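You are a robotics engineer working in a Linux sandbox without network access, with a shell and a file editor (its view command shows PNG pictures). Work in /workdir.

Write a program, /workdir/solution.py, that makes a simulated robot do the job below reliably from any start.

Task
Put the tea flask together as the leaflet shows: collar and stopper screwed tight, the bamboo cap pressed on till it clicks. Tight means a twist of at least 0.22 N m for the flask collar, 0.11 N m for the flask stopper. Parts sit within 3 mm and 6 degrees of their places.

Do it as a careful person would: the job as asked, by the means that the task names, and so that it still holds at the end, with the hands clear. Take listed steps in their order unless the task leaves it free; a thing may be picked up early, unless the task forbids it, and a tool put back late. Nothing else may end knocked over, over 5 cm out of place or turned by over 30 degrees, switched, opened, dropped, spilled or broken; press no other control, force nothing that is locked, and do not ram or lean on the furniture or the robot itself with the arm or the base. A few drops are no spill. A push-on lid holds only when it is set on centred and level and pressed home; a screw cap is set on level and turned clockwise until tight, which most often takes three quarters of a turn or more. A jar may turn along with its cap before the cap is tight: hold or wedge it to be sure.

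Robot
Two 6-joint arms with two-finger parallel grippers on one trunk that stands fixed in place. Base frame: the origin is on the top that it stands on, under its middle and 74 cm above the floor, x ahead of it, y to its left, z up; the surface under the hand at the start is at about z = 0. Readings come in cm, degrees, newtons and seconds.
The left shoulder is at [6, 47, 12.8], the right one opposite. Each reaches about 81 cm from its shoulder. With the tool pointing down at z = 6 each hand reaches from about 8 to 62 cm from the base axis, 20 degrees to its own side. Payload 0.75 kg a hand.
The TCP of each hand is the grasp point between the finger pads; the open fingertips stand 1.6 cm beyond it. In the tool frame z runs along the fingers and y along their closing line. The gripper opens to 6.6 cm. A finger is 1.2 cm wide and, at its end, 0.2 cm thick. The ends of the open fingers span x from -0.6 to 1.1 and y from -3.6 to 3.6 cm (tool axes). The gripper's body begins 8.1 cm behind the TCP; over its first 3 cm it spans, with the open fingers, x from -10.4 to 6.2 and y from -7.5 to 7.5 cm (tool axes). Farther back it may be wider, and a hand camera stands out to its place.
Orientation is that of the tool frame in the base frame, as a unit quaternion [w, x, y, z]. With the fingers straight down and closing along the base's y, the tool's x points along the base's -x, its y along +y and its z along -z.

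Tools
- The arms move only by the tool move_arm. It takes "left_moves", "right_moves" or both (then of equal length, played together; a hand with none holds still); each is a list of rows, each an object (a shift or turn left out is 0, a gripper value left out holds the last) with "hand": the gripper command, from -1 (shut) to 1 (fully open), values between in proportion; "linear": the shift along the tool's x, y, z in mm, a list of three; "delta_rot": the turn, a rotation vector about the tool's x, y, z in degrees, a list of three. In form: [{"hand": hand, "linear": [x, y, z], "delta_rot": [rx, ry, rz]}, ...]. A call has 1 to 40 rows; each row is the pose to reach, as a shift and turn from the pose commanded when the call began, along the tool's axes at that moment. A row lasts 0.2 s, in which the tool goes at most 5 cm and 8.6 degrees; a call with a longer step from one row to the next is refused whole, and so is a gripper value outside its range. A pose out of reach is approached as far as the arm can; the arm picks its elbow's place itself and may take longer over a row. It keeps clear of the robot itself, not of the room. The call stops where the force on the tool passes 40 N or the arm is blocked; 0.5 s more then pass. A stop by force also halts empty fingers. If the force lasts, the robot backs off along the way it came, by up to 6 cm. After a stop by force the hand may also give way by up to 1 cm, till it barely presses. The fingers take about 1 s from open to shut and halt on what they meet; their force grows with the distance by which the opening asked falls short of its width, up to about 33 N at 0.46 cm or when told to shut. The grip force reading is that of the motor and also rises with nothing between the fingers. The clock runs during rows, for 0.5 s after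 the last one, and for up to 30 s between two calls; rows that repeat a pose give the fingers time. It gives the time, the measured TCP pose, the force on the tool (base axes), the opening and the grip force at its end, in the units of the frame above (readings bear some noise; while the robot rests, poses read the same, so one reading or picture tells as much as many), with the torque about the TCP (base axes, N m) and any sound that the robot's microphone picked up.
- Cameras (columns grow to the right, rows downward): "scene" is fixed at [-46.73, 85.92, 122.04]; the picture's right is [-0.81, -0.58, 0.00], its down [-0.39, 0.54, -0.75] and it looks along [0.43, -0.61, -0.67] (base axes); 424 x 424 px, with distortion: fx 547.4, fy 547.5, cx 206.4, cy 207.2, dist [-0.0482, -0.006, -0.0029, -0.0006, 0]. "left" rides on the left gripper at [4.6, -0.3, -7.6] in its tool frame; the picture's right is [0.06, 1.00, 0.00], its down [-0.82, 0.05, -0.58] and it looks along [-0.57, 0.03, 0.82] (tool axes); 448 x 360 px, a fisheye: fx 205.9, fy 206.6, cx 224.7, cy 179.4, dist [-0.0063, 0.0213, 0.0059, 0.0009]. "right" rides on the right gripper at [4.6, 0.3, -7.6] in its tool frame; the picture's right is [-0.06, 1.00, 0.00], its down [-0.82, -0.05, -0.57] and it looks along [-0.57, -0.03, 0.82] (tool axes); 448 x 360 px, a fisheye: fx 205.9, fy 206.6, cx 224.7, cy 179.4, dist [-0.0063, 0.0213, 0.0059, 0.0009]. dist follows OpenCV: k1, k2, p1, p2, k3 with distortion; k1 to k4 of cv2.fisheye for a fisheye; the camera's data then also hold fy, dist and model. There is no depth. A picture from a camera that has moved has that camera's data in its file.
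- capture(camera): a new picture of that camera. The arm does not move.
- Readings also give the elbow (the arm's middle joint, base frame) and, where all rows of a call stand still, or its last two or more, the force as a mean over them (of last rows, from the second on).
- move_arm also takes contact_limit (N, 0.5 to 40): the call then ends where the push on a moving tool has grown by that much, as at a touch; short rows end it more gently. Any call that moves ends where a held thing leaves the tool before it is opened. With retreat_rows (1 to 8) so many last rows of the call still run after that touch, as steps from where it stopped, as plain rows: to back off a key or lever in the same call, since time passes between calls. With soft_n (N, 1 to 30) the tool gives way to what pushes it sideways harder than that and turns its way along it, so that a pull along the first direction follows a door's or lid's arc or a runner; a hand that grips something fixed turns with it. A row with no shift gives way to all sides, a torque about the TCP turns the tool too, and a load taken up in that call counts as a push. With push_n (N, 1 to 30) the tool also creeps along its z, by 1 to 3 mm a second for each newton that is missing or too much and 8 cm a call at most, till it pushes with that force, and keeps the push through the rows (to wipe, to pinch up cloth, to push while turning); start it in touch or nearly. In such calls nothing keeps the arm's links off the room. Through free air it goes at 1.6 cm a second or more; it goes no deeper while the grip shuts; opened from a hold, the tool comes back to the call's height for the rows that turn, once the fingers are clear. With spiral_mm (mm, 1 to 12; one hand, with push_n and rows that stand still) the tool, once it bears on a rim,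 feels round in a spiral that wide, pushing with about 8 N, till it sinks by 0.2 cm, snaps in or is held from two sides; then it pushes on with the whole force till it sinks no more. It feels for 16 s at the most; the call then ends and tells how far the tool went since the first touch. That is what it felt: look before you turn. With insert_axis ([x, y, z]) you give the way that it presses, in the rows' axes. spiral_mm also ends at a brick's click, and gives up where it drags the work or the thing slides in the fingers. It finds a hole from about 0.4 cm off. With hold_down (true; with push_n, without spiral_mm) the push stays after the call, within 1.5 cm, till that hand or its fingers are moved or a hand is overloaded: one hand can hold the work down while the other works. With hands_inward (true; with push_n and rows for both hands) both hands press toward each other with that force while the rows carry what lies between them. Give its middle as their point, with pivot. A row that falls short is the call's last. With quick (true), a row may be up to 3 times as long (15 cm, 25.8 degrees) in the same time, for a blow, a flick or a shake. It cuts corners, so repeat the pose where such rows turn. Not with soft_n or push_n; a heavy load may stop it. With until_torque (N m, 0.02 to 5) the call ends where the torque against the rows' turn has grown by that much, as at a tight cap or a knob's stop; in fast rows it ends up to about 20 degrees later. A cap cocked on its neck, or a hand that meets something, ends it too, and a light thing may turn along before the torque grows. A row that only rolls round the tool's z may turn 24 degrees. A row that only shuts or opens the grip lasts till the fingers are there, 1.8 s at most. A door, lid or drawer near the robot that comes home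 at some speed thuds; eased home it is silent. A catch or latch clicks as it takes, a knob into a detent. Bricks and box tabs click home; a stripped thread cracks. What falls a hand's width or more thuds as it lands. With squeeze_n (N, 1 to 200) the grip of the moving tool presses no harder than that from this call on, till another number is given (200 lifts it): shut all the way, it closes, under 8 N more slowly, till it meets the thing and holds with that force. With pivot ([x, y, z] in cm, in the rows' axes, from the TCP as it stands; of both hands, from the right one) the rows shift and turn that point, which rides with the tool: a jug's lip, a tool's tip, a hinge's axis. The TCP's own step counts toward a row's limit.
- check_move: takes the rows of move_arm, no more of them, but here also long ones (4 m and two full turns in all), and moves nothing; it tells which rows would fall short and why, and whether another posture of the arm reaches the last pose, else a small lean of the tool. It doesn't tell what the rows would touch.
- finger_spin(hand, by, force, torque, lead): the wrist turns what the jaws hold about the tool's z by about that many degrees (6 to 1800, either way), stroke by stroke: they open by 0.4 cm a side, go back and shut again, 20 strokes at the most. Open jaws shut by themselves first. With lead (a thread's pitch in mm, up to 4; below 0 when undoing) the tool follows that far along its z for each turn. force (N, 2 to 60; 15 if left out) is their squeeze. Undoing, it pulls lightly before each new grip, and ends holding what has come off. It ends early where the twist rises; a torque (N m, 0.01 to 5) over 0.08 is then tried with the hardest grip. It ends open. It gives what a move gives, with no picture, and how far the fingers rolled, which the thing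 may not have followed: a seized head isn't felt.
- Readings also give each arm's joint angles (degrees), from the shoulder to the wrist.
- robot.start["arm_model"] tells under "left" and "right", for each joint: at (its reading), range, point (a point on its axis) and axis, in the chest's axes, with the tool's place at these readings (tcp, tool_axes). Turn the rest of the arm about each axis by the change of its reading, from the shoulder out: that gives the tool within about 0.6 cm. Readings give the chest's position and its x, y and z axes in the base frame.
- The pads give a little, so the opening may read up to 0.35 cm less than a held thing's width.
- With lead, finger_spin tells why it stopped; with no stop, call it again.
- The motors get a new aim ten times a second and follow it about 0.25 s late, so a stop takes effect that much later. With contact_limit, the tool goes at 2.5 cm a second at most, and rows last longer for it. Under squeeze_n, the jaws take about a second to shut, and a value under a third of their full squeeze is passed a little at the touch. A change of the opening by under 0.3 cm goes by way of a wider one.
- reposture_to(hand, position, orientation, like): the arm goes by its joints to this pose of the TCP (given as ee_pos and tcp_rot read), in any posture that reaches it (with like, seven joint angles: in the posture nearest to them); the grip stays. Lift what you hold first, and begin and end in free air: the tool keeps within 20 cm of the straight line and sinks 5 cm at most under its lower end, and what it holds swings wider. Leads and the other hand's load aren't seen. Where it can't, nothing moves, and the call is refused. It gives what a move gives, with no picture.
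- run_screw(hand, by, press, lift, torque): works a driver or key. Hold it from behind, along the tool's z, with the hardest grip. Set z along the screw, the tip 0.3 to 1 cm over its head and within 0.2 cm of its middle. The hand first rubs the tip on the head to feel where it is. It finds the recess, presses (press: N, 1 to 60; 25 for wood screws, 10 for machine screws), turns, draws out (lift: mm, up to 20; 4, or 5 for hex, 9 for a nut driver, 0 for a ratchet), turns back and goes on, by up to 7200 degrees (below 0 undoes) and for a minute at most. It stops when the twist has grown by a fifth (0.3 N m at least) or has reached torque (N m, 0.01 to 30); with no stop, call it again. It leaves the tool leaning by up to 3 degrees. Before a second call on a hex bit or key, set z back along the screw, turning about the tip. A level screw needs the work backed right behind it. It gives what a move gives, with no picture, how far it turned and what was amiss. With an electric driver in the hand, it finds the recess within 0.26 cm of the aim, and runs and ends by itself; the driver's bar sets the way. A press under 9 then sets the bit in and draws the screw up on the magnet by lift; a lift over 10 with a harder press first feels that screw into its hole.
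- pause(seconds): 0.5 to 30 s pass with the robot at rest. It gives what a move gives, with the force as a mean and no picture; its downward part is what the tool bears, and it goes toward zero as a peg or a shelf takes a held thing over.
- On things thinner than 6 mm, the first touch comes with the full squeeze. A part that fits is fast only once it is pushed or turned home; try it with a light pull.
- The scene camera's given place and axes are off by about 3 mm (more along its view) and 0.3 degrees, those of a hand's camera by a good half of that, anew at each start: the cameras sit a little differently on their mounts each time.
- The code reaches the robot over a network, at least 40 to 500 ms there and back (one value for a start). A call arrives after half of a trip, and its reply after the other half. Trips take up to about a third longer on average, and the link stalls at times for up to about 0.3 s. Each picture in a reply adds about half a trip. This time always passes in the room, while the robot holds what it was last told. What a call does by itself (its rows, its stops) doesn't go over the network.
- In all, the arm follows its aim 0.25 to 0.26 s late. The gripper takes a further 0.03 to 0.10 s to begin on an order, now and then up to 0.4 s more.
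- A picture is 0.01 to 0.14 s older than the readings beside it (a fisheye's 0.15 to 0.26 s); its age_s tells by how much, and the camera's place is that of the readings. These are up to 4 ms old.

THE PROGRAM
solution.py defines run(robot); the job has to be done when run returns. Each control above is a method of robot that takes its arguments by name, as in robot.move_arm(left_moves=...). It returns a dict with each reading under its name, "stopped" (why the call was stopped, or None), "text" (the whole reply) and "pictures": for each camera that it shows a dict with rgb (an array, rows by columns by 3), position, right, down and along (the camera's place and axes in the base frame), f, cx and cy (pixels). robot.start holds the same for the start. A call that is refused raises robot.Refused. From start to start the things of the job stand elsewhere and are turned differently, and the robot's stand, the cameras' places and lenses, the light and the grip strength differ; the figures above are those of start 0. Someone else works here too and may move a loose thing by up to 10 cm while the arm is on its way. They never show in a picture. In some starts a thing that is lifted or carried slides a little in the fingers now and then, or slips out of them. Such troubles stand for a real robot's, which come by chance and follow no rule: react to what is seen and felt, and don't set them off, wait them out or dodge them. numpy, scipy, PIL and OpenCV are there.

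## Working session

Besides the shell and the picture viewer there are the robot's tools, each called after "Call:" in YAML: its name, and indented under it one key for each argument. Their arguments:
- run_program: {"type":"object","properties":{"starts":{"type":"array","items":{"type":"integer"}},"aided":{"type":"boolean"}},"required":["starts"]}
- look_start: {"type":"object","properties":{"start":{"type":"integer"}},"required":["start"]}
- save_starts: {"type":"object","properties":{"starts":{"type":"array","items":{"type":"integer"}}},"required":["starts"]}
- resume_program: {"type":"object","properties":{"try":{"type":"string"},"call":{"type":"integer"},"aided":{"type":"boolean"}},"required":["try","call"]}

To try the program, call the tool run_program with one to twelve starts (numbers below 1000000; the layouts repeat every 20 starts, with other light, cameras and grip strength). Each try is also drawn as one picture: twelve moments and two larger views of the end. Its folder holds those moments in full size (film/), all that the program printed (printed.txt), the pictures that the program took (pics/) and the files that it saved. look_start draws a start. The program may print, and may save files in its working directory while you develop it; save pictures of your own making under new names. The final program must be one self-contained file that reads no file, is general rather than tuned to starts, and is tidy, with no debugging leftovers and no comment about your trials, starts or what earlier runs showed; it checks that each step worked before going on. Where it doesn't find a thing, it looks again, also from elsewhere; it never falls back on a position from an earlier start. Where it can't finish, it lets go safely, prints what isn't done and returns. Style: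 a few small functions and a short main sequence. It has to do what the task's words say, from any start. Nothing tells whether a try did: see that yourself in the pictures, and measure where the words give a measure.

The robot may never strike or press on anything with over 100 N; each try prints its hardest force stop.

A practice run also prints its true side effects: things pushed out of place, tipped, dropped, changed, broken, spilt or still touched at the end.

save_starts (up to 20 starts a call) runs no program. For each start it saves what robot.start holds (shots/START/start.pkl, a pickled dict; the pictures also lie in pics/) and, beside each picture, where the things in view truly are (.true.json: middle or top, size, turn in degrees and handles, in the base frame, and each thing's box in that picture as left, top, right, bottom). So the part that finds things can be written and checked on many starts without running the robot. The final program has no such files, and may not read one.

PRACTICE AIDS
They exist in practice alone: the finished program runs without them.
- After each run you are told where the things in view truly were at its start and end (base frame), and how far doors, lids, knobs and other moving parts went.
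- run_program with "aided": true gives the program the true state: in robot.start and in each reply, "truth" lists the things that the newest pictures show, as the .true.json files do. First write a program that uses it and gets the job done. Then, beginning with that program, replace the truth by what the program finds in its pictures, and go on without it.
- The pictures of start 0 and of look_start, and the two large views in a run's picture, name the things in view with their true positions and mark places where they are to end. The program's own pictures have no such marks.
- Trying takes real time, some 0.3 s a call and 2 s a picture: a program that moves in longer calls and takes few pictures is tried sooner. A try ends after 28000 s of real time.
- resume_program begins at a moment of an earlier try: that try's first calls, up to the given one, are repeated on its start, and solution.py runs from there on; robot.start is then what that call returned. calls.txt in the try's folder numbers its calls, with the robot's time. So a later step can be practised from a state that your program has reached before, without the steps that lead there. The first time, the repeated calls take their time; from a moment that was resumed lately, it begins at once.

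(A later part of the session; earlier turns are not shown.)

```bash
cd /workdir; cat src/f_job.py
```

```text
# ---------------------------------------------------------------- the job

NEARBY = box((-1.05, 1.05, .15), (-1.05, 1.05, .15), (0, 0, 1))  # shifts of a thing on the table
AROUND = box((-2.4, 2.4, .15), (-2.4, 2.4, .15), (-1.5, 1.5, .15))  # of the flask, seen from the side
SLIDES = box((-1.2, 1.2, .08), (-.16, .16, .08), (-.6, 2.4, .12))  # and of a thing in the fingers


class Job:
    def __init__(self, robot):
        self.arms = {side: Arm(robot, side) for side in SHOULDER}
        self.world, self.room = World(self.arms), None
        self.turned, self.fast = dict.fromkeys(TWIST, 0), set()
        for arm in self.arms.values():
            arm.world = self.world

    # ---- looking

    def sight(self, view, name, centre, span):
        """Score and place of a standing thing in a picture; the flask also shows by what is on it."""
        camera, world = self.world.camera(view), self.world
        shown = [(name, 0)] + [(part, world.lift(part)) for part in world.on(name)]
        return max((search(view, camera, part, centre, span, lift) for part, lift in shown), key=lambda found: found[0])

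    def spot(self, view, name):
        """Where a standing thing shows in a picture by both colour and outline; None if it does not."""
        world, expected, options = self.world, self.world.place(name), []
        for span, need in ((1.2, .2), (12, .45)):
            score, place = self.sight(view, name, expected, span)
            offset = np.array([*(place - expected), 0]) * (span > 2)
            share, shift = world.align(view, [name, *world.on(name)], offset, NEARBY)
            options.append((score * share - need, expected + shift[:2]))
            if score * share > .6:
                break
        merit, place = max(options, key=lambda option: option[0])
        return place if merit > 0 else None

    def take_in(self, view, moved=.7):
        """Updates the world from a picture and returns the standing things that were seen."""
        world = self.world
        sightings = {name: place for name in world.on('table') if (place := self.spot(view, name)) is not None}
        for name, place in sightings.items():
            if norm(place - world.place(name)) > moved:
                world.stand(name, place)
        world.refine(view, sightings)
        return list(sightings)

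    def find(self, arm, name):
        self.world.loosen(name, (.3, .3, 0, 0, 0, 0))
        view = arm.view()
        self.watch_load(arm, view)
        if name not in self.take_in(view):
            raise Trouble(f'the {name} is not where it was')

    def track(self, arm):
        """Refines the flask and the held part from a picture in which the hands hide much of the flask."""
        world, view = self.world, arm.view()
        self.watch_load(arm, view)
        share, shift = world.align(view, ['flask', *world.on('flask')], np.zeros(3), NEARBY)
        if share < .6:
            if not self.arms[OTHER[arm.side]].level:
                raise Trouble('the flask is not where it was')
            shift *= 0
        world.loosen('flask', (*abs(shift[:2]), 0, 0, 0, 0))
        world.refine(view, {'flask': world.place('flask') + shift[:2]})

    def watch_load(self, arm, view):
        """Follows a part that has slid in the fingers."""
        if arm.load:
            world = self.world
            share, shift = world.align(view, [arm.load], np.zeros(3), SLIDES @ arm.tool[:3, :3].T)
            if share < .4:
                raise Trouble(f'the {arm.load} sits askew in the fingers')
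            if norm(shift) > .3:
                world.put(arm.load, arm.side, inv(arm.tool) @ pose(shift) @ world.locate(arm.load), world.HELD)
            world.loosen(arm.load, (.05, .05, .2, 1.5, 1.5, 0))

    def tour(self, stops):
        """Pictures of the table from above, taken by both hands."""
        views = []
        for side, arm in self.arms.items():
            mirror = 1 if side == 'left' else -1
            for x, y, roll in stops:
                tool = tool_pose(side, (x, y * mirror), 31, roll * mirror)
                arm.go(tool)
                if not self.room and (x, y, roll) == stops[0]:
                    arm.reposture(tool)
                views.append(arm.view())
            self.park(arm)
        return views

    def discover(self, views, name, in_turn):
        """Looks for a part all over the table and, if it is next in turn, on the flask."""
        world = self.world
        score, place = max((self.sight(view, name, np.array([24., 0.]), 42) for view in views), key=lambda found: found[0])
        if score > SURE:
            world.stand(name, place)
        elif self.room and in_turn:
            lifts = PARTS[name].home + np.arange(0, 1.6, .5)
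            score, lift = max((search(view, world.camera(view), name, world.place('flask'), 1.2, lift)[0], lift)
                              for view in views for lift in lifts)
            world.put(name, 'flask', pose((0, 0, lift)), (.2, .2, 1, 2, 2, 1e-3))
        return score > SURE

    def survey(self, step):
        """Finds the parts that are not mounted yet, and the room round them."""
        views, world = [], self.world
        for stops in SURVEY:
            views += self.tour(stops)
            missing = [name for name in PARTS if name not in self.fast and not self.discover(views, name, name == step)]
            if not missing:
                seen = sum((self.take_in(view, moved=8) for view in views), [])
                if min(seen.count(name) for name in world.on('table')) > 1:
                    break
        if missing:
            raise Trouble(f'the {missing[0]} is nowhere to be seen standing upright')
        self.room = Room(world, views)

    def lookout(self, arm, name, z, roll):
        """A pose near a thing from which the hand's camera sees it past the fingers."""
        over = tool_pose(arm.side, self.world.place(name), z, roll)
        return min((within_reach(arm.side, over @ pose((-4.5, y, 0)), 58.5) for y in (7, -7)),
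                   key=lambda tool: norm(tool[:2, 3] - arm.tool[:2, 3]))

    # ---- handling

    def park(self, arm):
        place = SHOULDER[arm.side][:2] * (2.3, .6)
        if arm.level:
            if arm.tool[2, 3] < TRAVEL_Z - 2:
                self.unhold(arm)
            return arm.reposture(tool_pose(arm.side, place * (1.2, .92), 27, 0))
        arm.rise(TRAVEL_Z)
        arm.go(tool_pose(arm.side, place, 30, np.clip(roll_of(arm.side, arm.tool), -WORK_ROLL, WORK_ROLL)))

    def pick(self, arm, name):
        world, side = self.world, arm.side
        handle = 'collar' if name == 'flask' and 'collar' in world.on('flask') else name
        grip, whole = world.lift(handle) + PARTS[handle].grip, world.frames[name][0] == 'table' and name or 'flask'
        top = world.top(whole)
        arm.rise(TRAVEL_Z)
        roll = self.room.grip_roll(side, world.place(name), grip, [whole])[1]
        arm.go(within_reach(side, tool_pose(side, world.place(name), TRAVEL_Z + 1, roll) @ pose((-2, 0, 0)), 58.5))
        self.find(arm, whole)
        roll = self.room.grip_roll(side, world.place(name), grip, [whole], roll)[1]
        for _ in range(3):
            place = world.place(name)
            if norm(place - arm.tool[:2, 3]) > 1:
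                arm.go(within_reach(side, tool_pose(side, place, max(arm.tool[2, 3], top + 3), roll), 58.5))
            arm.settle(tool_pose(side, place, top + 2.5, roll), .12)
            self.find(arm, whole)
            if norm(world.place(name) - place) > 1.5:
                raise Trouble(f'the {name} was moved')
            if norm(world.place(name) - arm.tool[:2, 3]) < .2:
                break
        if arm.lower(tool_pose(side, world.place(name), grip, roll)) > .5:
            raise Trouble(f'the fingers were stopped short of the {name}')
        arm.grip(True)
        if abs(arm.width - PARTS[handle].width) > .7:
            raise Trouble(f'the grip on the {name} is {arm.width:.1f} cm wide')
        held = inv(arm.tool) @ world.locate(name)
        held[1, 3] = 0
        arm.load = name
        world.put(name, side, held, world.HELD)
        if whole != name:
            arm.rise(top + 1 + PARTS[name].grip)

    def carry(self, arm, place, roll):
        ends = self.room.route(arm, place, roll)
        arm.rise(ends[0][2, 3])
        arm.go(*(raised(end, .8) for end in ends[1:]))

    def goal_for(self, arm, place, z, roll):
        """The tool's pose that has its load upright at this place, its bottom at z."""
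        held = inv(arm.tool) @ self.world.locate(arm.load)
        goal = tool_pose(arm.side, place, 0, roll)
        lean = np.cross((goal @ held)[:3, 2], (0, 0, 1))
        goal = pose(turn=np.degrees(lean) * (norm(lean) > .03)) @ goal
        return pose([*place, z] - (goal @ held)[:3, 3]) @ goal

    def set_down(self, arm, place):
        """Stands the hand's load on the table."""
        name = arm.load
        grip = arm.tool[2, 3] - self.world.locate(name)[2, 3]
        roll = self.room.grip_roll(arm.side, place, grip, (), roll_of(arm.side, arm.tool))[1]
        self.carry(arm, place, roll)
        arm.settle(self.goal_for(arm, place, 1.5, roll), .25)
        arm.lower(self.goal_for(arm, place, -2, roll), 5)
        self.world.stand(name, self.world.place(name))
        arm.grip(False)

    def hold(self, arm):
        """Takes the flask from the side, by the glass above the sleeve."""
        planned = tool = self.room.hold_pose(arm.side, self.world.place('flask'), ['flask'])[1]
        arm.reposture(raised(tool @ pose((0, 0, -16)), 13))
        arm.go(raised(tool @ pose((0, 0, -7)), 3))
        for back, within in ((7, .5), (5.5, .15)):
            arm.settle(tool @ pose((0, 0, -back)), within)
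            share, shift = self.world.align(arm.view(), ['sleeve'], np.zeros(3), AROUND)
            if share < .45:
                raise Trouble('the flask is not in front of the holding hand')
            tool = pose(shift) @ planned
        for back in (2.5, 0):
            goal = tool @ pose((0, 0, -back))
            arm.go(goal, step=1)
            arm.learn(arm.miss(goal) * (1, 1, .5, 0, 0, 0))
        arm.go(tool)
        arm.grip(True)
        if abs(arm.width - PARTS['flask'].width) > .6:
            raise Trouble(f'the hold on the flask is {arm.width:.1f} cm wide')

    def unhold(self, arm):
        arm.grip(False)
        back = arm.tool @ pose((0, 0, -6))
        arm.go(raised(back, .5), raised(back @ pose((0, 0, -6)), 14), step=1.5)

    def let_go(self):
        """Puts down what is carried and takes both hands clear, the upper one first."""
        for arm in sorted(self.arms.values(), key=lambda arm: arm.level):
            arm.lag *= 0
            if arm.load:
                if arm.load != 'flask' and norm(self.world.place(arm.load) - self.world.place('flask')) < 5:
                    arm.rise(self.world.top('flask') + PARTS[arm.load].grip + 2)
                self.set_down(arm, self.room.free_place(arm))
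            if arm.width < 6:
                arm.grip(False)
            if self.room:
                self.park(arm)
            else:
                arm.rise(TRAVEL_Z + 8)

    # ---- mounting

    def work_roll(self, arm, name):
        return self.room.grip_roll(arm.side, self.world.place('flask'), PARTS[name].home + PARTS[name].grip, ['flask'])[1]

    def look_at_flask(self, arm, name):
        top = self.world.top('flask')
        arm.rise(top + 3)
        arm.go(self.lookout(arm, 'flask', top + 5, self.work_roll(arm, name)))
        self.find(arm, 'flask')

    def set_on(self, arm, name):
        """Brings the held part over the flask and lowers it until it rests."""
        world, part = self.world, PARTS[name]
        over, roll, place = world.top('flask') + 1, self.work_roll(arm, name), world.place('flask')
        lookout = self.lookout(arm, 'flask', over + part.grip + 1, roll)
        self.carry(arm, lookout[:2, 3], roll_of(arm.side, lookout))
        arm.go(raised(lookout, 1))
        self.find(arm, 'flask')
        if norm(world.place('flask') - place) > 1.5:
            raise Trouble('the flask was moved')
        if name in TWIST:
            self.hold(self.arms[OTHER[arm.side]])
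            self.track(arm)
        for _ in range(3):
            arm.settle(self.goal_for(arm, world.place('flask'), over, roll))
            self.track(arm)
            if norm(world.place(name) - world.place('flask')) < .15:
                break
        rest = part.home + REST[name]
        arm.lower(self.goal_for(arm, world.place('flask'), rest - 1.5 * (name in (*TWIST, 'cap')), roll))
        left = world.locate(name)[2, 3] - rest
        if left > (3 if name == 'sleeve' else .45):
            raise Trouble(f'the {name} is stuck {left:.1f} cm above its seat')
        world.put(name, 'flask', pose((0, 0, rest)), (.08, .08, .3, 1, 1, 1e-3))
        arm.grip(False)

    def screw(self, arm, name):
        """Turns the part clockwise, stroke by stroke, until the twist has grown enough."""
        part = PARTS[name]
        while self.turned[name] < 2.5 * THREAD[name]:
            z = part.home + REST[name] * max(1 - self.turned[name] / THREAD[name], 0) + part.grip
            arm.spin(roll_of(arm.side, arm.read) - WORK_ROLL)
            arm.settle(tool_pose(arm.side, self.world.place('flask'), z, WORK_ROLL), .15)
            arm.grip(True)
            if abs(arm.width - part.width) > .5:
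                raise Trouble(f'the grip on the {name} is {arm.width:.1f} cm wide')
            arm.send([raised(arm.command, -.6)])
            self.fast.add(name)
            last = 0
            while roll_of(arm.side, arm.read) > 12 - WORK_ROLL:
                step = 3 if last > .15 else 7 if self.turned[name] > THREAD[name] - 70 else 19
                arm.spin(step)
                self.turned[name] += step
                if min(last + .1, arm.twist) > TWIST[name]:
                    arm.spin(-2)
                    return arm.grip(False)
                last = arm.twist
            arm.grip(False)
        raise Trouble(f'the {name} does not get tight')

    def press(self, arm):
        """Presses on the middle of the cap with shut fingers until it clicks."""
        top, place, roll = self.world.top('flask'), self.world.place('flask'), self.work_roll(arm, 'cap')
        arm.rise(top + 2.5)
        arm.grip(True)
        arm.settle(tool_pose(arm.side, place, top + 2.3, roll), .12)
        arm.lower(tool_pose(arm.side, place, top - 1, roll))
        while 'snap' not in arm.heard and arm.push < 32 and arm.tool[2, 3] > top:
            arm.send([raised(arm.command, -.25)])
        arm.rise(top + 3)
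        arm.grip(False)
        if 'snap' not in arm.heard:
            raise Trouble('the cap did not click')

    def check(self, arm, name):
        """Looks whether the part sits at its height on the flask."""
        world, home = self.world, PARTS[name].home
        world.put(name, 'flask', pose((0, 0, home)), (.1, .1, .4, 1.5, 1.5, 1e-3))
        self.look_at_flask(arm, name)
        if abs(world.locate(name)[2, 3] - home) > .5:
            raise Trouble(f'the {name} sits {world.locate(name)[2, 3] - home:.1f} cm off its height')
        self.fast.add(name)

    def mount(self, name):
        world = self.world
        station = self.room.station(STEPS[STEPS.index(name):])
        if norm(station - world.place('flask')) > .1:
            arm = self.arms[world.nearer_arm('flask')]
            self.pick(arm, 'flask')
            self.set_down(arm, station)
            self.park(arm)
        arm = self.arms[world.nearer_arm(name)]
        holder = self.arms[OTHER[arm.side]]
        if name not in self.fast:
            self.pick(arm, name)
            arm.heard = ''
            self.set_on(arm, name)
        if name in TWIST:
            if not holder.level:
                self.look_at_flask(arm, name)
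                self.hold(holder)
                self.track(arm)
                arm.go(tool_pose(arm.side, world.place('flask'), world.top('flask') + 3, roll_of(arm.side, arm.tool)))
            self.screw(arm, name)
            arm.rise(world.top('flask') + 2.5)
            self.unhold(holder)
        if name == 'cap' and 'snap' not in arm.heard:
            self.press(arm)
        self.check(arm, name)
        self.park(arm)
        if holder.level:
            self.park(holder)


def attempt(job, name, errors):
    """Mounts one part; after a trouble it lets go, looks anew and tries again."""
    for tries in range(TRIES):
        try:
            if tries or not job.room:
                job.let_go()
                job.survey(name)
            job.mount(name)
            return True
        except errors as trouble:
            print(f'Mounting the {name}: {trouble}')
    return False


def run(robot):
    job, errors = Job(robot), (Trouble, robot.Refused)
    for index, name in enumerate(STEPS):
        if not attempt(job, name, errors):
            print('Not done:', ', '.join(STEPS[index:]))
            break
    for _ in range(TRIES):
        try:
            return job.let_go()
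        except errors as trouble:
            print(f'Letting go: {trouble}')
```

```bash
cd /workdir; cat src/b_see.py src/c_world.py
```

```text
# ---------------------------------------------------------------- pictures

class View:
    """A hand camera's picture, with the arm's readings and a likeness map for each colour."""

    def __init__(self, arm, picture):
        self.side, self.axes, self.lens = arm.side, arm.axes, picture
        self.camera = camera_pose(picture)
        self.rgb = cv2.GaussianBlur(picture['rgb'].astype(np.float32), (0, 0), .7)
        self.open = self.unmasked(inv(self.camera) @ arm.read, arm.width / 2)
        red, green, blue = np.moveaxis(np.log(self.rgb + 12), -1, 0)
        light, warm, lush = (red + green + blue) / 3, red - blue, green - (red + blue) / 2
        bluish = self.open & (light > 4.3) & (abs(lush) < .1)
        bluish &= warm <= np.percentile(warm[bluish], 50)
        light, warm, lush = (c - np.median(c[bluish]) for c in (light, warm, lush))
        plain = ramp(abs(lush), .13, .08)
        self.light, self.warm = light, warm
        self.like = {
            'table': ramp(warm, .17, .1) * ramp(abs(lush), .07, .04) * ramp(light, -1., -.7),
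            'flask': ramp(warm, .08, .16) * ramp(warm, .5, .4) * ramp(light, -.3, -.15) * plain,
            'sleeve': ramp(lush, .1, .2),
            'basket': ramp(warm, .06, .14) * ramp(warm, .55, .45) * ramp(light, -.4, -.2) * plain,
            'collar': ramp(light, -.2, -.4) * ramp(warm + .1 * ramp(light, -.7, -1.), .04, .1) * plain,
            'stopper': ramp(lush, -.1, -.2) * ramp(warm, .45, .7),
            'cap': ramp(warm, .3, .42) * ramp(light, -.6, -.35) * ramp(lush, -.06, -.02),
            'hollow': ramp(light, -.25, -.55),
        }

    def project(self, points):
        """Pixels of points that are given in the camera's frame."""
        lens, off_axis = self.lens, np.hypot(points[..., 0], points[..., 1]) + 1e-9
        angle = np.arctan2(off_axis, points[..., 2])
        bent = angle * np.polyval([*lens['dist'][3::-1], 1], angle * angle) / off_axis
        return points[..., :2] * bent[..., None] * (lens['f'], lens['fy']) + (lens['cx'], lens['cy'])

    def unmasked(self, tool, gap):
        """The pixels that lie within the lens's circle and clear of the fingers."""
        mask = np.zeros(self.rgb.shape[:2], np.uint8)
        cv2.circle(mask, (int(self.lens['cx']), int(self.lens['cy'])), 222, 1, -1)
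        for sign in (1, -1):
            finger = np.array([(-3, -.2, -6), (-1.6, -.2, -2), (-.6, -.2, 1.6), (1.3, -.2, 1.8),
                               (1.9, 1.5, -2), (2.6, 4, -5), (2.6, 9, -7), (-3, 9, -8)])
            finger = (finger + (0, gap, 0)) * (1, sign, 1)
            cv2.fillPoly(mask, [self.project(apply(tool, finger)).astype(np.int32)], 0)
        mask[:3] = mask[290:] = 0
        return mask > 0

    def sample(self, image, pixels):
        """The image's values at these pixels; NaN where the picture shows nothing."""
        pixels = pixels.astype(np.float32)
        image = np.where(self.open, image, np.nan).astype(np.float32)
        return cv2.remap(image, pixels[..., 0], pixels[..., 1], cv2.INTER_LINEAR, borderValue=np.nan)


def match_scores(view, camera, name, places, lift):
    """How well the part, upright at each of the places, explains the picture; how much table is round it."""
    low_r, low_z, top_r, top_z = PARTS[name].hull
    angles = np.radians(np.arange(0, 360, 15))
    spokes = np.c_[np.cos(angles), np.sin(angles)]
    near = (camera[:2, 3] - places) @ spokes.T > low_r
    hull_r, hull_z = np.where(near, low_r, top_r), np.where(near, low_z, top_z)

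    def ring(image, r, z):
        points = np.empty(near.shape + (3,))
        points[..., :2] = places[:, None] + np.asarray(r)[..., None] * spokes
        points[..., 2] = z + lift
        return view.sample(image, view.project(apply(inv(camera), points)))

    def mean(values):
        return np.nan_to_num(values, nan=.25).mean(1)

    like = view.like[name]
    inside, outside = ring(like, hull_r - .35, hull_z), ring(like, hull_r + .5, hull_z)
    score = mean(inside * (1 - outside))
    if name == 'flask':
        rim = ring(view.warm, 2.05, 11.9) - ring(view.warm, 3., 11.9)
        score = .6 * score * mean(ring(like, 1.2, top_z)) + .4 * mean(ramp(rim, .02, .08))
    elif name == 'basket':
        score = mean(inside * (1 - .6 * outside)) * mean(ring(view.like['hollow'], 1.1, top_z))
    elif name != 'sleeve':
        score *= mean(ring(like, top_r - .8, top_z))
    elif lift:
        facing = ring(like, low_r, .8) * ring(like, low_r, top_z - .6) * (1 - outside) * near
        score = np.nansum(facing * (1 - .5 * ring(like, low_r, top_z + 1)), 1) / np.maximum(near.sum(1), 6)
    return score, mean(ring(view.like['table'], hull_r + 1., hull_z))


def search(view, camera, name, centre, span, lift=0.):
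    """Score and place of the part's best match within span of centre."""
    for step in (.6, .2):
        steps = np.arange(-span, span + .01, step)
        places = grid(steps, steps).reshape(-1, 2) + centre
        score, table = match_scores(view, camera, name, places, lift)
        if not lift:
            score *= ramp(table, .1, .6)
        best = score > score.max() - .03
        best &= norm(places - places[score.argmax()], axis=1) < 1
        centre, span = places[best].mean(0), .8
    return score.max(), centre


def hidden(points, eye, tubes, margin=.03):
    """Which points the tubes hide from the eye; all in the part's frame."""
    rays = eye - points
    rise = np.where(abs(rays[:, 2]) < 1e-9, 1e-9, rays[:, 2])
    closest = -(points * rays)[:, :2].sum(1) / ((rays[:, :2] ** 2).sum(1) + 1e-12)
    result = np.zeros(len(points), bool)
    for inner, outer, bottom, top in tubes:
        ends = (np.array([[bottom + margin], [top - margin]]) - points[:, 2]) / rise
        enter, leave = np.clip(np.sort(ends, 0), 0, 1)
        at_enter, at_leave, least = (norm((points + t[:, None] * rays)[:, :2], axis=1)
                                     for t in (enter, leave, np.clip(closest, enter, leave)))
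        result |= (leave > enter) & (least < outer - margin) & (np.maximum(at_enter, at_leave) > inner + margin)
    return result


def outline(name, eye):
    """Points of the part's outline as seen from the eye, and the outward direction at each."""
    angles = np.radians(np.arange(0, 360, 7.5))
    spokes = np.c_[np.cos(angles), np.sin(angles), 0 * angles]
    tubes, up = PARTS[name].tubes, np.array([0., 0., 1.])
    if name in ('flask', 'basket'):
        inner, outer, _, top = tubes[1]
        rings = [(outer, top, 1), (inner, top, -1)] + [(tubes[0][1], tubes[0][3], 1)] * (name == 'flask')
        return (np.vstack([r * spokes + z * up for r, z, _ in rings]),
                np.vstack([np.cross(up, spokes) * sign for _, _, sign in rings]) * np.sign(eye[2] - top))
    points, tangents = [], []
    for _, outer, bottom, top in tubes:
        points += [outer * spokes + z * up for z in (bottom, top)]
        tangents += [np.cross(up, spokes)] * 2
        if norm(eye[:2]) > outer:
            for sign in (1, -1):
                angle = np.arctan2(eye[1], eye[0]) + sign * np.arccos(outer / norm(eye[:2]))
                levels = np.arange(bottom + .3, top - .2, .4)[:, None]
                points.append(outer * np.array([np.cos(angle), np.sin(angle), 0]) + levels * up)
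                tangents.append(np.ones_like(levels) * up)
    points, tangents = np.vstack(points), np.vstack(tangents)
    rays = points - eye
    across = np.cross(rays, tangents)
    across *= .06 / (norm(across, axis=1, keepdims=True) + 1e-9)
    solid = [(0,) + tube[1:] for tube in tubes]
    one, other = (hidden(points + sign * across + 3 * rays, eye, solid, 0) for sign in (1, -1))
    return points[one != other], (tangents * np.where(one, -1, 1)[:, None])[one != other]


def normals_of(view, points, tangents):
    along = view.project(points + .01 * tangents) - view.project(points)
    return along[:, ::-1] * (-1, 1) / (norm(along, axis=1, keepdims=True) + 1e-12)


def edge_support(view, name, points, tangents, shifts):
    """For each shift of an outline, how well each of its points lies on an edge of the part."""
    pixels, normals = view.project(points + shifts[:, None]), normals_of(view, points, tangents)
    image = view.rgb @ np.float32(PARTS[name].contrast)
    return ramp(view.sample(image, pixels - 1.3 * normals) - view.sample(image, pixels + 1.3 * normals), 2, 12)


def find_edges(view, name, points, tangents, reach):
    """Looks across the outline for the part's edge: its pixels, their normals, and which were found."""
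    pixels, normals = view.project(points), normals_of(view, points, tangents)
    steps = np.arange(-reach - 1, reach + 1.01, .25)
    image = view.rgb @ np.float32(PARTS[name].contrast)
    values = view.sample(image, pixels[:, None] + steps[:, None] * normals[:, None])
    drop = np.nan_to_num(ndimage.gaussian_filter1d(values[:, :-4] - values[:, 4:], 1.5), nan=1e3)
    steps, middle = steps[3:-3], drop[:, 1:-1]
    peak = (middle > drop[:, :-2]) & (middle > drop[:, 2:]) & (middle > 3) & (middle < 500)
    best = np.argmax(peak * np.sqrt(abs(middle)) * np.exp(-.5 * (steps / reach) ** 2), 1)
    before, at, after = (drop[np.arange(len(best)), best + i] for i in range(3))
    offsets = steps[best] + .125 * np.clip((before - after) / (before - 2 * at + after - 1e-9), -1, 1)
    return pixels + offsets[:, None] * normals, normals, peak.any(1) & (drop.max(1) < 500)


# ---------------------------------------------------------------- what is where

class World:
    """A Kalman filter over the arms' joint offsets, the cameras' mounts and the parts' poses."""
    STANDING = (3, 3, .02, .05, .05, 1e-3)
    HELD = (.2, .2, .3, 2, 2, 1e-3)
    PLAY = (.05, .05, .05, .12, .12, .12)

    def __init__(self, arms):
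        self.arms, self.frames = arms, {}
        names = ['play', *arms, *(side + ' mount' for side in arms), *PARTS]
        self.slot = {name: slice(6 * i, 6 * i + 6) for i, name in enumerate(names)}
        self.state, self.cover = np.zeros(6 * len(names)), np.eye(6 * len(names))
        self.reset('play', self.PLAY)
        for side in arms:
            self.reset(side, [2.] * 6)
            self.reset(side + ' mount', [.18] * 6)

    def reset(self, name, spread):
        slot = self.slot[name]
        self.state[slot] = self.cover[slot] = self.cover[:, slot] = 0
        self.cover[slot, slot] = np.diag(np.square(spread))

    def loosen(self, name, spread):
        self.cover[self.slot[name], self.slot[name]] += np.diag(np.square(spread))

    def put(self, name, carrier, where, spread):
        """Notes a part's pose on its carrier: the table, the flask, or a hand."""
        self.frames[name] = carrier, where
        self.reset(name, spread)

    def stand(self, name, place):
        self.put(name, 'table', pose([*place[:2], 0]), self.STANDING)

    def on(self, carrier):
        return [name for name, frame in self.frames.items() if frame[0] == carrier]

    def nudge(self, name, state):
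        return pose(*state[self.slot[name]].reshape(2, 3))

    def locate(self, name, state=None):
        """True pose of a part or of a hand's tool."""
        state = self.state if state is None else state
        if name in self.arms:
            return slack(self.arms[name].axes, state[self.slot[name]]) @ self.arms[name].read
        if name == 'table':
            return np.eye(4)
        carrier, where = self.frames[name]
        return self.locate(carrier, state) @ where @ self.nudge(name, state)

    def place(self, name):
        return self.locate(name)[:2, 3]

    def lift(self, name):
        return self.frames[name][1][2, 3]

    def top(self, name):
        return max(self.lift(part) + height(part) for part in [name, *self.on(name)])

    def nearer_arm(self, name):
        return 'left' if self.place(name)[1] > 0 else 'right'

    def camera(self, view, state=None):
        state = self.state if state is None else state
        return (slack(view.axes, state[self.slot[view.side]]) @ view.camera
                @ self.nudge(view.side + ' mount', state) @ self.nudge('play', state))

    def solve(self, view, marks, prior, tolerance):
        """One robust Gauss-Newton step towards the marks; returns the state's covariance after it."""
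        def misses(state):
            to_camera = inv(self.camera(view, state))
            return np.concatenate([
                ((view.project(apply(to_camera @ self.locate(name, state), points)) - pixels) * normals).sum(1) / blur
                for name, points, pixels, normals, blur in marks])
        miss = misses(self.state)
        slope = np.array([misses(self.state + step) - miss for step in 1e-3 * np.eye(len(prior))]) * 1e3
        weighted = slope / (1 + (miss / tolerance) ** 2)
        cover = inv(inv(self.cover) + weighted @ slope.T)
        self.state = prior + cover @ weighted @ (slope.T @ (self.state - prior) - miss)
        return cover

    def outlines(self, view, names, offset=(0, 0, 0)):
        """What is in sight of these parts' outlines, were they offset: in the part's and the camera's frame."""
        camera = self.camera(view)
        poses = {name: pose(offset if name in names else (0, 0, 0)) @ self.locate(name) for name in self.frames}
        for name in names:
            points, tangents = outline(name, apply(inv(poses[name]), camera[:3, 3]))
            seen = np.ones(len(points), bool)
            for other in self.frames.keys() - {name, 'flask'}:
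                into = inv(poses[other])
                seen &= ~hidden(apply(into @ poses[name], points), apply(into, camera[:3, 3]), PARTS[other].tubes, -.08)
            if seen.sum() > 8:
                to_camera = inv(camera) @ poses[name]
                yield name, points[seen], apply(to_camera, points[seen]), tangents[seen] @ to_camera[:3, :3].T

    def align(self, view, names, offset, shifts):
        """The share of these parts' outlines that lies on edges at the best of the shifts, and that shift."""
        in_camera = shifts @ self.camera(view)[:3, :3]
        support = np.hstack([np.zeros((len(shifts), 1))] + [edge_support(view, name, points, tangents, in_camera)
                                                            for name, _, points, tangents in self.outlines(view, names, offset)])
        share = np.nansum(support, 1) / np.maximum(np.isfinite(support).sum(1), .6 * support.shape[1])
        return share.max(), offset + shifts[share >= .97 * share.max()].mean(0)

    def edge_marks(self, view, names, reach):
        marks = []
        for name, own, points, tangents in self.outlines(view, names):
            scale = view.lens['f'] / norm(points, axis=1).mean()
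            pixels, normals, found = find_edges(view, name, points, tangents, 1 + reach * scale)
            if found.sum() > 8:
                marks.append((name, own[found], pixels[found], normals[found], .5 + .04 * scale))
        return marks

    def refine(self, view, sightings):
        """Takes a picture in: roughly by where things were sighted, then by their edges and those of the load."""
        names = [part for name in sightings for part in (name, *self.on(name))] + self.on(view.side)
        self.loosen(view.side, [.04] * 6)
        prior, cover, marks = self.state.copy(), self.cover, []
        for name, place in sightings.items():
            middle = np.array([[0, 0, PARTS[name].hull[3] / 2]] * 2)
            seen = apply(self.locate(name), middle) + [*(place - self.place(name)), 0]
            marks.append((name, middle, view.project(apply(inv(self.camera(view)), seen)), np.eye(2), 1.5))
        for tolerance in (30, 5, 2) if marks else ():
            self.solve(view, marks, prior, tolerance)
        for reach in (.3, .2, .12, .12):
            marks = self.edge_marks(view, names, reach)
            if marks:
                cover = self.solve(view, marks, prior, 5 * reach)
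        self.cover = cover
        self.reset('play', self.PLAY)
        return {mark[0]: len(mark[1]) for mark in marks}
```

```bash
cd /workdir; cat src/e_room.py; cat dev/mk.sh dev/wrap.py dev/res.py dev/ed.py; ls runs
```

```text
# ---------------------------------------------------------------- free room

def hand_points():
    """Points on the open gripper and its wrist, in the tool frame."""
    fingers = [(x * (.7 + .15 * back), y * (3.6 + .45 * back), 1.6 - back)
               for back in range(0, 9, 2) for x in (-1, 1) for y in (-1, 1)]
    rail = [(x, y, z) for x in (-2.5, 2.5) for y in np.linspace(-7.5, 7.5, 7) for z in (-8.1, -11)]
    camera = [(6.2, y, z) for y in (-1.8, 1.8) for z in (-6.5, -9, -11)]
    bracket = [(x, y, z) for x in (-5, -7.7, -10.4) for y in (-2.3, 2.3) for z in (-9.4, -13.5)]
    wrist = [(x, y, z) for x in (-3.5, 3.5) for y in (-3, 3) for z in (-14, -18, -22)]
    return np.array(fingers + rail + camera + bracket + wrist)


class Room:
    """Distance to the things round the job. What never shows as table is an obstacle, higher the wider it is."""
    CORNER, HAND = np.array([-15., -60., 0.]), hand_points()

    def __init__(self, world, views):
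        self.world = world
        cells = grid(np.arange(90.), np.arange(121.)) + self.CORNER[:2]
        points = np.dstack([cells, 0 * cells[..., 0]])
        free = np.any([view.sample(view.like['table'], view.project(apply(inv(world.camera(view)), points))) > .5
                       for view in views], 0)
        for name in world.frames:
            free |= norm(cells - world.place(name), axis=2) < radius(name) + 2
        blocked = ndimage.binary_opening(~free, np.ones((2, 2)))
        tops = np.clip(4 * ndimage.distance_transform_edt(blocked), 7.5, 27) * blocked
        solid = np.arange(40) < tops[..., None]
        self.distance = ndimage.distance_transform_edt(~solid) - ndimage.distance_transform_edt(solid) - .5

    def clear(self, points, ignore):
        """Least distance of the points from the obstacles and from the parts that are not ignored."""
        least = ndimage.map_coordinates(self.distance, (points - self.CORNER).T, order=1, mode='nearest').min()
        for name in set(self.world.on('table')) - set(ignore):
            beside = norm(points[:, :2] - self.world.place(name), axis=1) - radius(name)
            least = min(least, np.maximum(beside, points[:, 2] - self.world.top(name)).min())
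        return least

    def for_hand(self, tools, ignore, load=()):
        points = np.vstack([self.HAND, *load])
        return self.clear(np.vstack([apply(tool, points) for tool in tools]), ignore)

    def grip_roll(self, side, place, z, ignore, liked=WORK_ROLL):
        """Clearance and roll of the best way to have the fingers down at this place."""
        options = [(min(self.for_hand([tool_pose(side, place, z, roll)], ignore), 2.5), roll)
                   for roll in range(-160, 161, 16)]
        return max(options, key=lambda option: option[0] - abs(option[1] - liked) / 1000)

    def hold_pose(self, side, place, ignore):
        """Clearance and pose of the best way to hold a flask at this place from the side."""
        options = []
        for roll in (0, 12, -12, 24, -24):
            tool = tool_pose(side, place, HOLD_Z, roll, 90)
            way = [tool @ pose((0, 0, -back)) for back in (0, 3.5, 7)]
            options.append((min(self.for_hand(way, ignore), 2) - abs(roll) / 100, tool))
        return max(options, key=lambda option: option[0])

    def for_work(self, place, todo):
        """Least clearance that these steps would have with the flask at this place."""
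        margins = [norm(place - self.world.place(name)) - 7 for name in self.world.on('table') if name != 'flask']
        for index, name in enumerate(todo):
            side, gone = self.world.nearer_arm(name), ['flask'] + todo[:index + 1]
            margins += [53.5 - stretch(side, place), stretch(side, place) - 22]
            if min(margins) > -1:
                margins.append(self.grip_roll(side, place, PARTS[name].home + PARTS[name].grip, gone)[0])
                if name in TWIST:
                    margins += [self.hold_pose(OTHER[side], place, gone)[0], stretch(OTHER[side], place) - 43,
                                60 - stretch(OTHER[side], place), norm(place) - 15]
        return min(margins)

    def station(self, todo):
        """Where the flask should stand for the next step and, if it can be had, for all the rest."""
        here, carrier = self.world.place('flask'), self.world.nearer_arm('flask')
        if self.for_work(here, todo[:1]) > .7 and (self.for_work(here, todo) > .7 or len(todo) < len(STEPS)):
            return here
        places = grid(np.arange(12, 36, 1.5), np.arange(-9, 9.1, 1.5)).reshape(-1, 2)
        places = places[stretch(carrier, places) < 54]
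        for steps in (todo, todo[:1]):
            merit = [min(self.for_work(place, steps), 1.9) - norm(place - here) / 100 for place in places]
            if max(merit) > .6:
                break
        best = places[np.argmax(merit)]
        return best if self.for_work(best, steps) > self.for_work(here, steps) + .3 else here

    def free_place(self, arm):
        """A roomy place near a hand to put its load down."""
        places = grid(np.arange(8, 40, 2.), np.arange(-30, 31, 2.)).reshape(-1, 2)
        places = places[(abs(stretch(arm.side, places) - 38) < 12) & (places[:, 1] * SHOULDER[arm.side][1] > 0)]
        return max(places, key=lambda place: min(self.clear(np.array([[*place, 1.]]), ()), 9)
                   - norm(place - arm.tool[:2, 3]) / 20)

    def route(self, arm, place, roll):
        """The lowest clear way for a hand and its load to a place."""
        start, side = arm.tool, arm.side
        bottom = self.world.locate(arm.load)[:3, 3]
        angles = np.radians(np.arange(0, 360, 30))
        rim = apply(inv(start), bottom + radius(arm.load) * np.c_[np.cos(angles), np.sin(angles), 0 * angles])
        middle, across = (start[:2, 3] + place) / 2, np.cross([*(place - start[:2, 3]), 0], (0, 0, 1))[:2]
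        for lift in (2, 5, 8, 11, 14, 17):
            z = start[2, 3] - bottom[2] + max(lift, bottom[2])
            for detour in (0, 5, -5, 10, -10):
                via = middle + detour * across / (norm(across) + 1e-6)
                ends = [raised(start, z - start[2, 3]), tool_pose(side, via, z, (roll_of(side, start) + roll) / 2),
                        tool_pose(side, place, z, roll)]
                ends = [within_reach(side, end, 58.5) for end in ends]
                way = line(side, *ends[:2], 1.5) + line(side, *ends[1:], 1.5)
                if self.for_hand(way, (), [rim]) > min(1.5, self.for_hand(ends[::2], (), [rim]) - .1 if lift > 7 else 1.5):
                    return ends
        return [ends[0], ends[2]]

cd /workdir; cat src/[a-f]_*.py > final.py; if [ "$1" = final ]; then cp final.py solution.py; else cat final.py dev/wrap.py $1 > solution.py; fi; python -c "import solution"

# ======== dev wrapper ========
import pickle, time, traceback, sys
np.set_printoptions(precision=2,suppress=True,linewidth=200)
class Spy:
    def __init__(s,r):
        s.r=r; s.start=r.start; s.Refused=r.Refused; s.log=[dict(name='start',k={},r=r.start,state=r.start)]; s.T={}; s.state=r.start; s.tr(r.start); s.out=[]
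    def tr(s,r):
        for t in r.get('truth') or []: s.T[t['name'].split()[-1]]=dict(t,n=len(s.log))
    def __getattr__(s,name):
        def f(**k):
            try: r=getattr(s.r,name)(**k)
            except s.Refused as e: s.log.append(dict(name=name,k=k,r={'refused':str(e)},state=s.state)); say('REFUSED',name,e); raise
            if 'left_ee_pos' in r: s.state=r
            s.log.append(dict(name=name,k=k,r=r,state=s.state)); s.tr(r)
            x={a:b for a,b in r.items() if (a in('stopped','heard') or 'reach' in a) and b}
            if x: say('!!',x)
            return r
        return f
SPY=None
def say(*a):
    t='%d %s'%(len(SPY.log)-1,' '.join(str(x) for x in a)); SPY.out.append(t)
    if getattr(SPY,'echo',0): print(t)
def tap(cls,name,after):
    f=getattr(cls,name)
    def g(s,*a,**k):
        n=len(SPY.log)
        try: r=f(s,*a,**k)
        except Trouble as e:
            if not getattr(e,'told',0): e.told=1; say('TROUBLE in',name,e)
            raise
        after(s,r,len(SPY.log)-n,*a); return r
    setattr(cls,name,g)
def errs(w,names):
    o=[]
    for n in names:
        T=w.locate(n); c=apply(T,np.array([0,0,{'flask':6,'sleeve':2.8,'basket':2.7,'collar':1.45,'stopper':1.2,'cap':1.7}[n]])); t=SPY.T.get(n)
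        tilt=np.degrees(np.arccos(min(1,T[2,2])))
        if t and t['n']==len(SPY.log): o.append('%s%s'%(n[:3],(c-t['centre']).round(2))+('' if w.frames[n][0]=='table' else 't%.1f/%s z%.2f'%(tilt,t['tilt'],T[2,3])))
        elif not SPY.T and w.frames[n][0]!='table': o.append('%s t%.1f z%.2f'%(n[:3],tilt,T[2,3]))
        elif not SPY.T: o.append('%s%s'%(n[:3],T[:2,3].round(1)))
    return ' '.join(o)
import copy
REF=[]
_f=World.refine
def _g(w,view,sg,*a,**k):
    names=[p for n in sg for p in (n,*w.on(n))]+w.on(view.side)
    o=dict(i=len(SPY.log)-1,side=view.side,pic=view.lens,arms={n:(x.axes,x.read,x.width) for n,x in w.arms.items()},axes=view.axes,names=names,a=a,pre=copy.deepcopy((w.frames,w.state,w.cover)),truth={t['name'].split()[-1]:t for t in SPY.log[-1]['r'].get('truth') or []})
    r=_f(w,view,sg,*a,**k); o['post']=copy.deepcopy((w.frames,w.state,w.cover)); REF.append(o); return r
World.refine=_g
tap(World,'refine',lambda s,r,n,v,names,*a:say('  see',v.side[0],list(r.values()),errs(s,list(r))))
tap(World,'align',lambda s,r,n,v,names,o,sh:len(sh)>1000 and (r[0]<.6 or norm(r[1])>.45 or len(sh)>9000) and say('  inhand' if len(sh)<9000 else '  side',names,'%.2f'%r[0],r[1]))
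tap(Arm,'learn',lambda s,r,n,m:say('      learn',m))
tap(Arm,'settle',lambda s,r,n,g,*a:say('  settle',s.side[0],n,g[:3,3],'miss',s.miss(g),'lag',s.lag[:3]))
tap(Arm,'lower',lambda s,r,n,g,*a:say('  lower',s.side[0],n,g[:3,3],'miss',s.miss(g),'F',SPY.state[s.side+'_force']))
tap(Arm,'grip',lambda s,r,n,g:g and say('  grip',s.side[0],s.width,s.tool[:3,3]))
tap(Arm,'spin',lambda s,r,n,a:(a in(3,7) or a==19 and s.twist>.13) and say('  spin',a,'roll %.0f lag %.1f M %.2f z %.2f Fz %.0f w %.2f'%(roll_of(s.side,s.read),turn_of(inv(s.read)@s.command)[2],s.twist,s.tool[2,3],SPY.state[s.side+'_force'][2],s.width)))
tap(Room,'station',lambda s,r,n,t:say('station',t[0],r,'%.1f'%s.for_work(r,t)))
tap(Room,'route',lambda s,r,n,*a:say('  route',[x[:3,3].round(1).tolist() for x in r]))
for nm in [k for k,v in vars(Job).items() if callable(v) and k in('survey','pick','set_down','hold','set_on','screw','press','check','mount','let_go','right')]:
    tap(Job,nm,lambda s,r,n,*a,nm=nm:say(nm.upper(),[x for x in a if isinstance(x,str)],n,'calls t=%.0f'%SPY.state['time_s']))
real_run=run
def run(robot):
    global SPY
    SPY=Spy(robot); SPY.echo=getattr(robot,'__dict__',{}).get('echo',0); t=time.time()
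    try: real_run(SPY)
    except Exception: say(traceback.format_exc()[-900:]); print(SPY.out[-1][-500:])
    finally:
        if not SPY.echo:
            pickle.dump((SPY.log,REF),open('log.pkl','wb')); open('trace.txt','w').write('\n'.join(SPY.out)+'\n')
            print('real %.0f'%(time.time()-t))
"""summary of a batch"""
import sys,glob,re
for d in sorted(glob.glob('/workdir/runs/%s_*'%sys.argv[1]),key=lambda d:int(d.split('start')[1])):
    T=open(d+'/trace.txt').read().split('\n'); tw=[]
    for i,l in enumerate(T):
        if ' SCREW' in l:
            m=[x for x in T[:i] if ' spin ' in x][-1]; tw.append(re.search(r'M (\S+)',m).group(1))
    ch=[re.findall(r'%s(?:\[.*?\])? ?t(\S+) z(\S+)'%l.split("'")[1][:3],T[i-1]) for i,l in enumerate(T) if ' CHECK' in l]
    print(d.split('start')[1],'twist',tw,'check',' '.join(c[0][1] if c else '?' for c in ch),'snap' if any('snap' in l for l in T) else 'NOSNAP','press' if any('PRESS' in l for l in T) else '',[l[:60] for l in T if 'TROUBLE' in l or 'REFUSED' in l or 'crack' in l or 'thud' in l or 'Traceback' in l])
def sub(f,a,b,n=1):
    f={'a':'a_base','b':'b_see','c':'c_world','d':'d_arm','e':'e_room','f':'f_job'}.get(f,f); f=f if '/' in f else '/workdir/src/%s.py'%f
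    s=open(f).read(); assert s.count(a)>=1,(f,a); open(f,'w').write(s.replace(a,b) if n==0 else s.replace(a,b,n))
def between(f,a,b,new):
    f={'a':'a_base','b':'b_see','c':'c_world','d':'d_arm','e':'e_room','f':'f_job'}.get(f,f); f=f if '/' in f else '/workdir/src/%s.py'%f
    s=open(f).read(); i=s.index(a); j=s.index(b,i+1) if b else len(s); open(f,'w').write(s[:i]+new+s[j:])
002_start3
003_start3
004_start3
005_start3
006_start3
007_start3
008_start3
009_start3
010_start3
011_start3
012_start3
013_start0
013_start1
013_start10
013_start2
013_start4
013_start5
013_start6
013_start7
013_start8
013_start9
014_start1
015_start1
016_start0
016_start2
016_start3
016_start4
017_start0
017_start10
017_start3
017_start5
017_start6
017_start7
017_start8
017_start9
018_start11
018_start12
018_start13
018_start14
018_start15
018_start16
018_start17
018_start18
018_start19
018_start23
018_start29
018_start5
019_start25
019_start29
019_start33
019_start34
019_start38
019_start39
019_start41
019_start42
```

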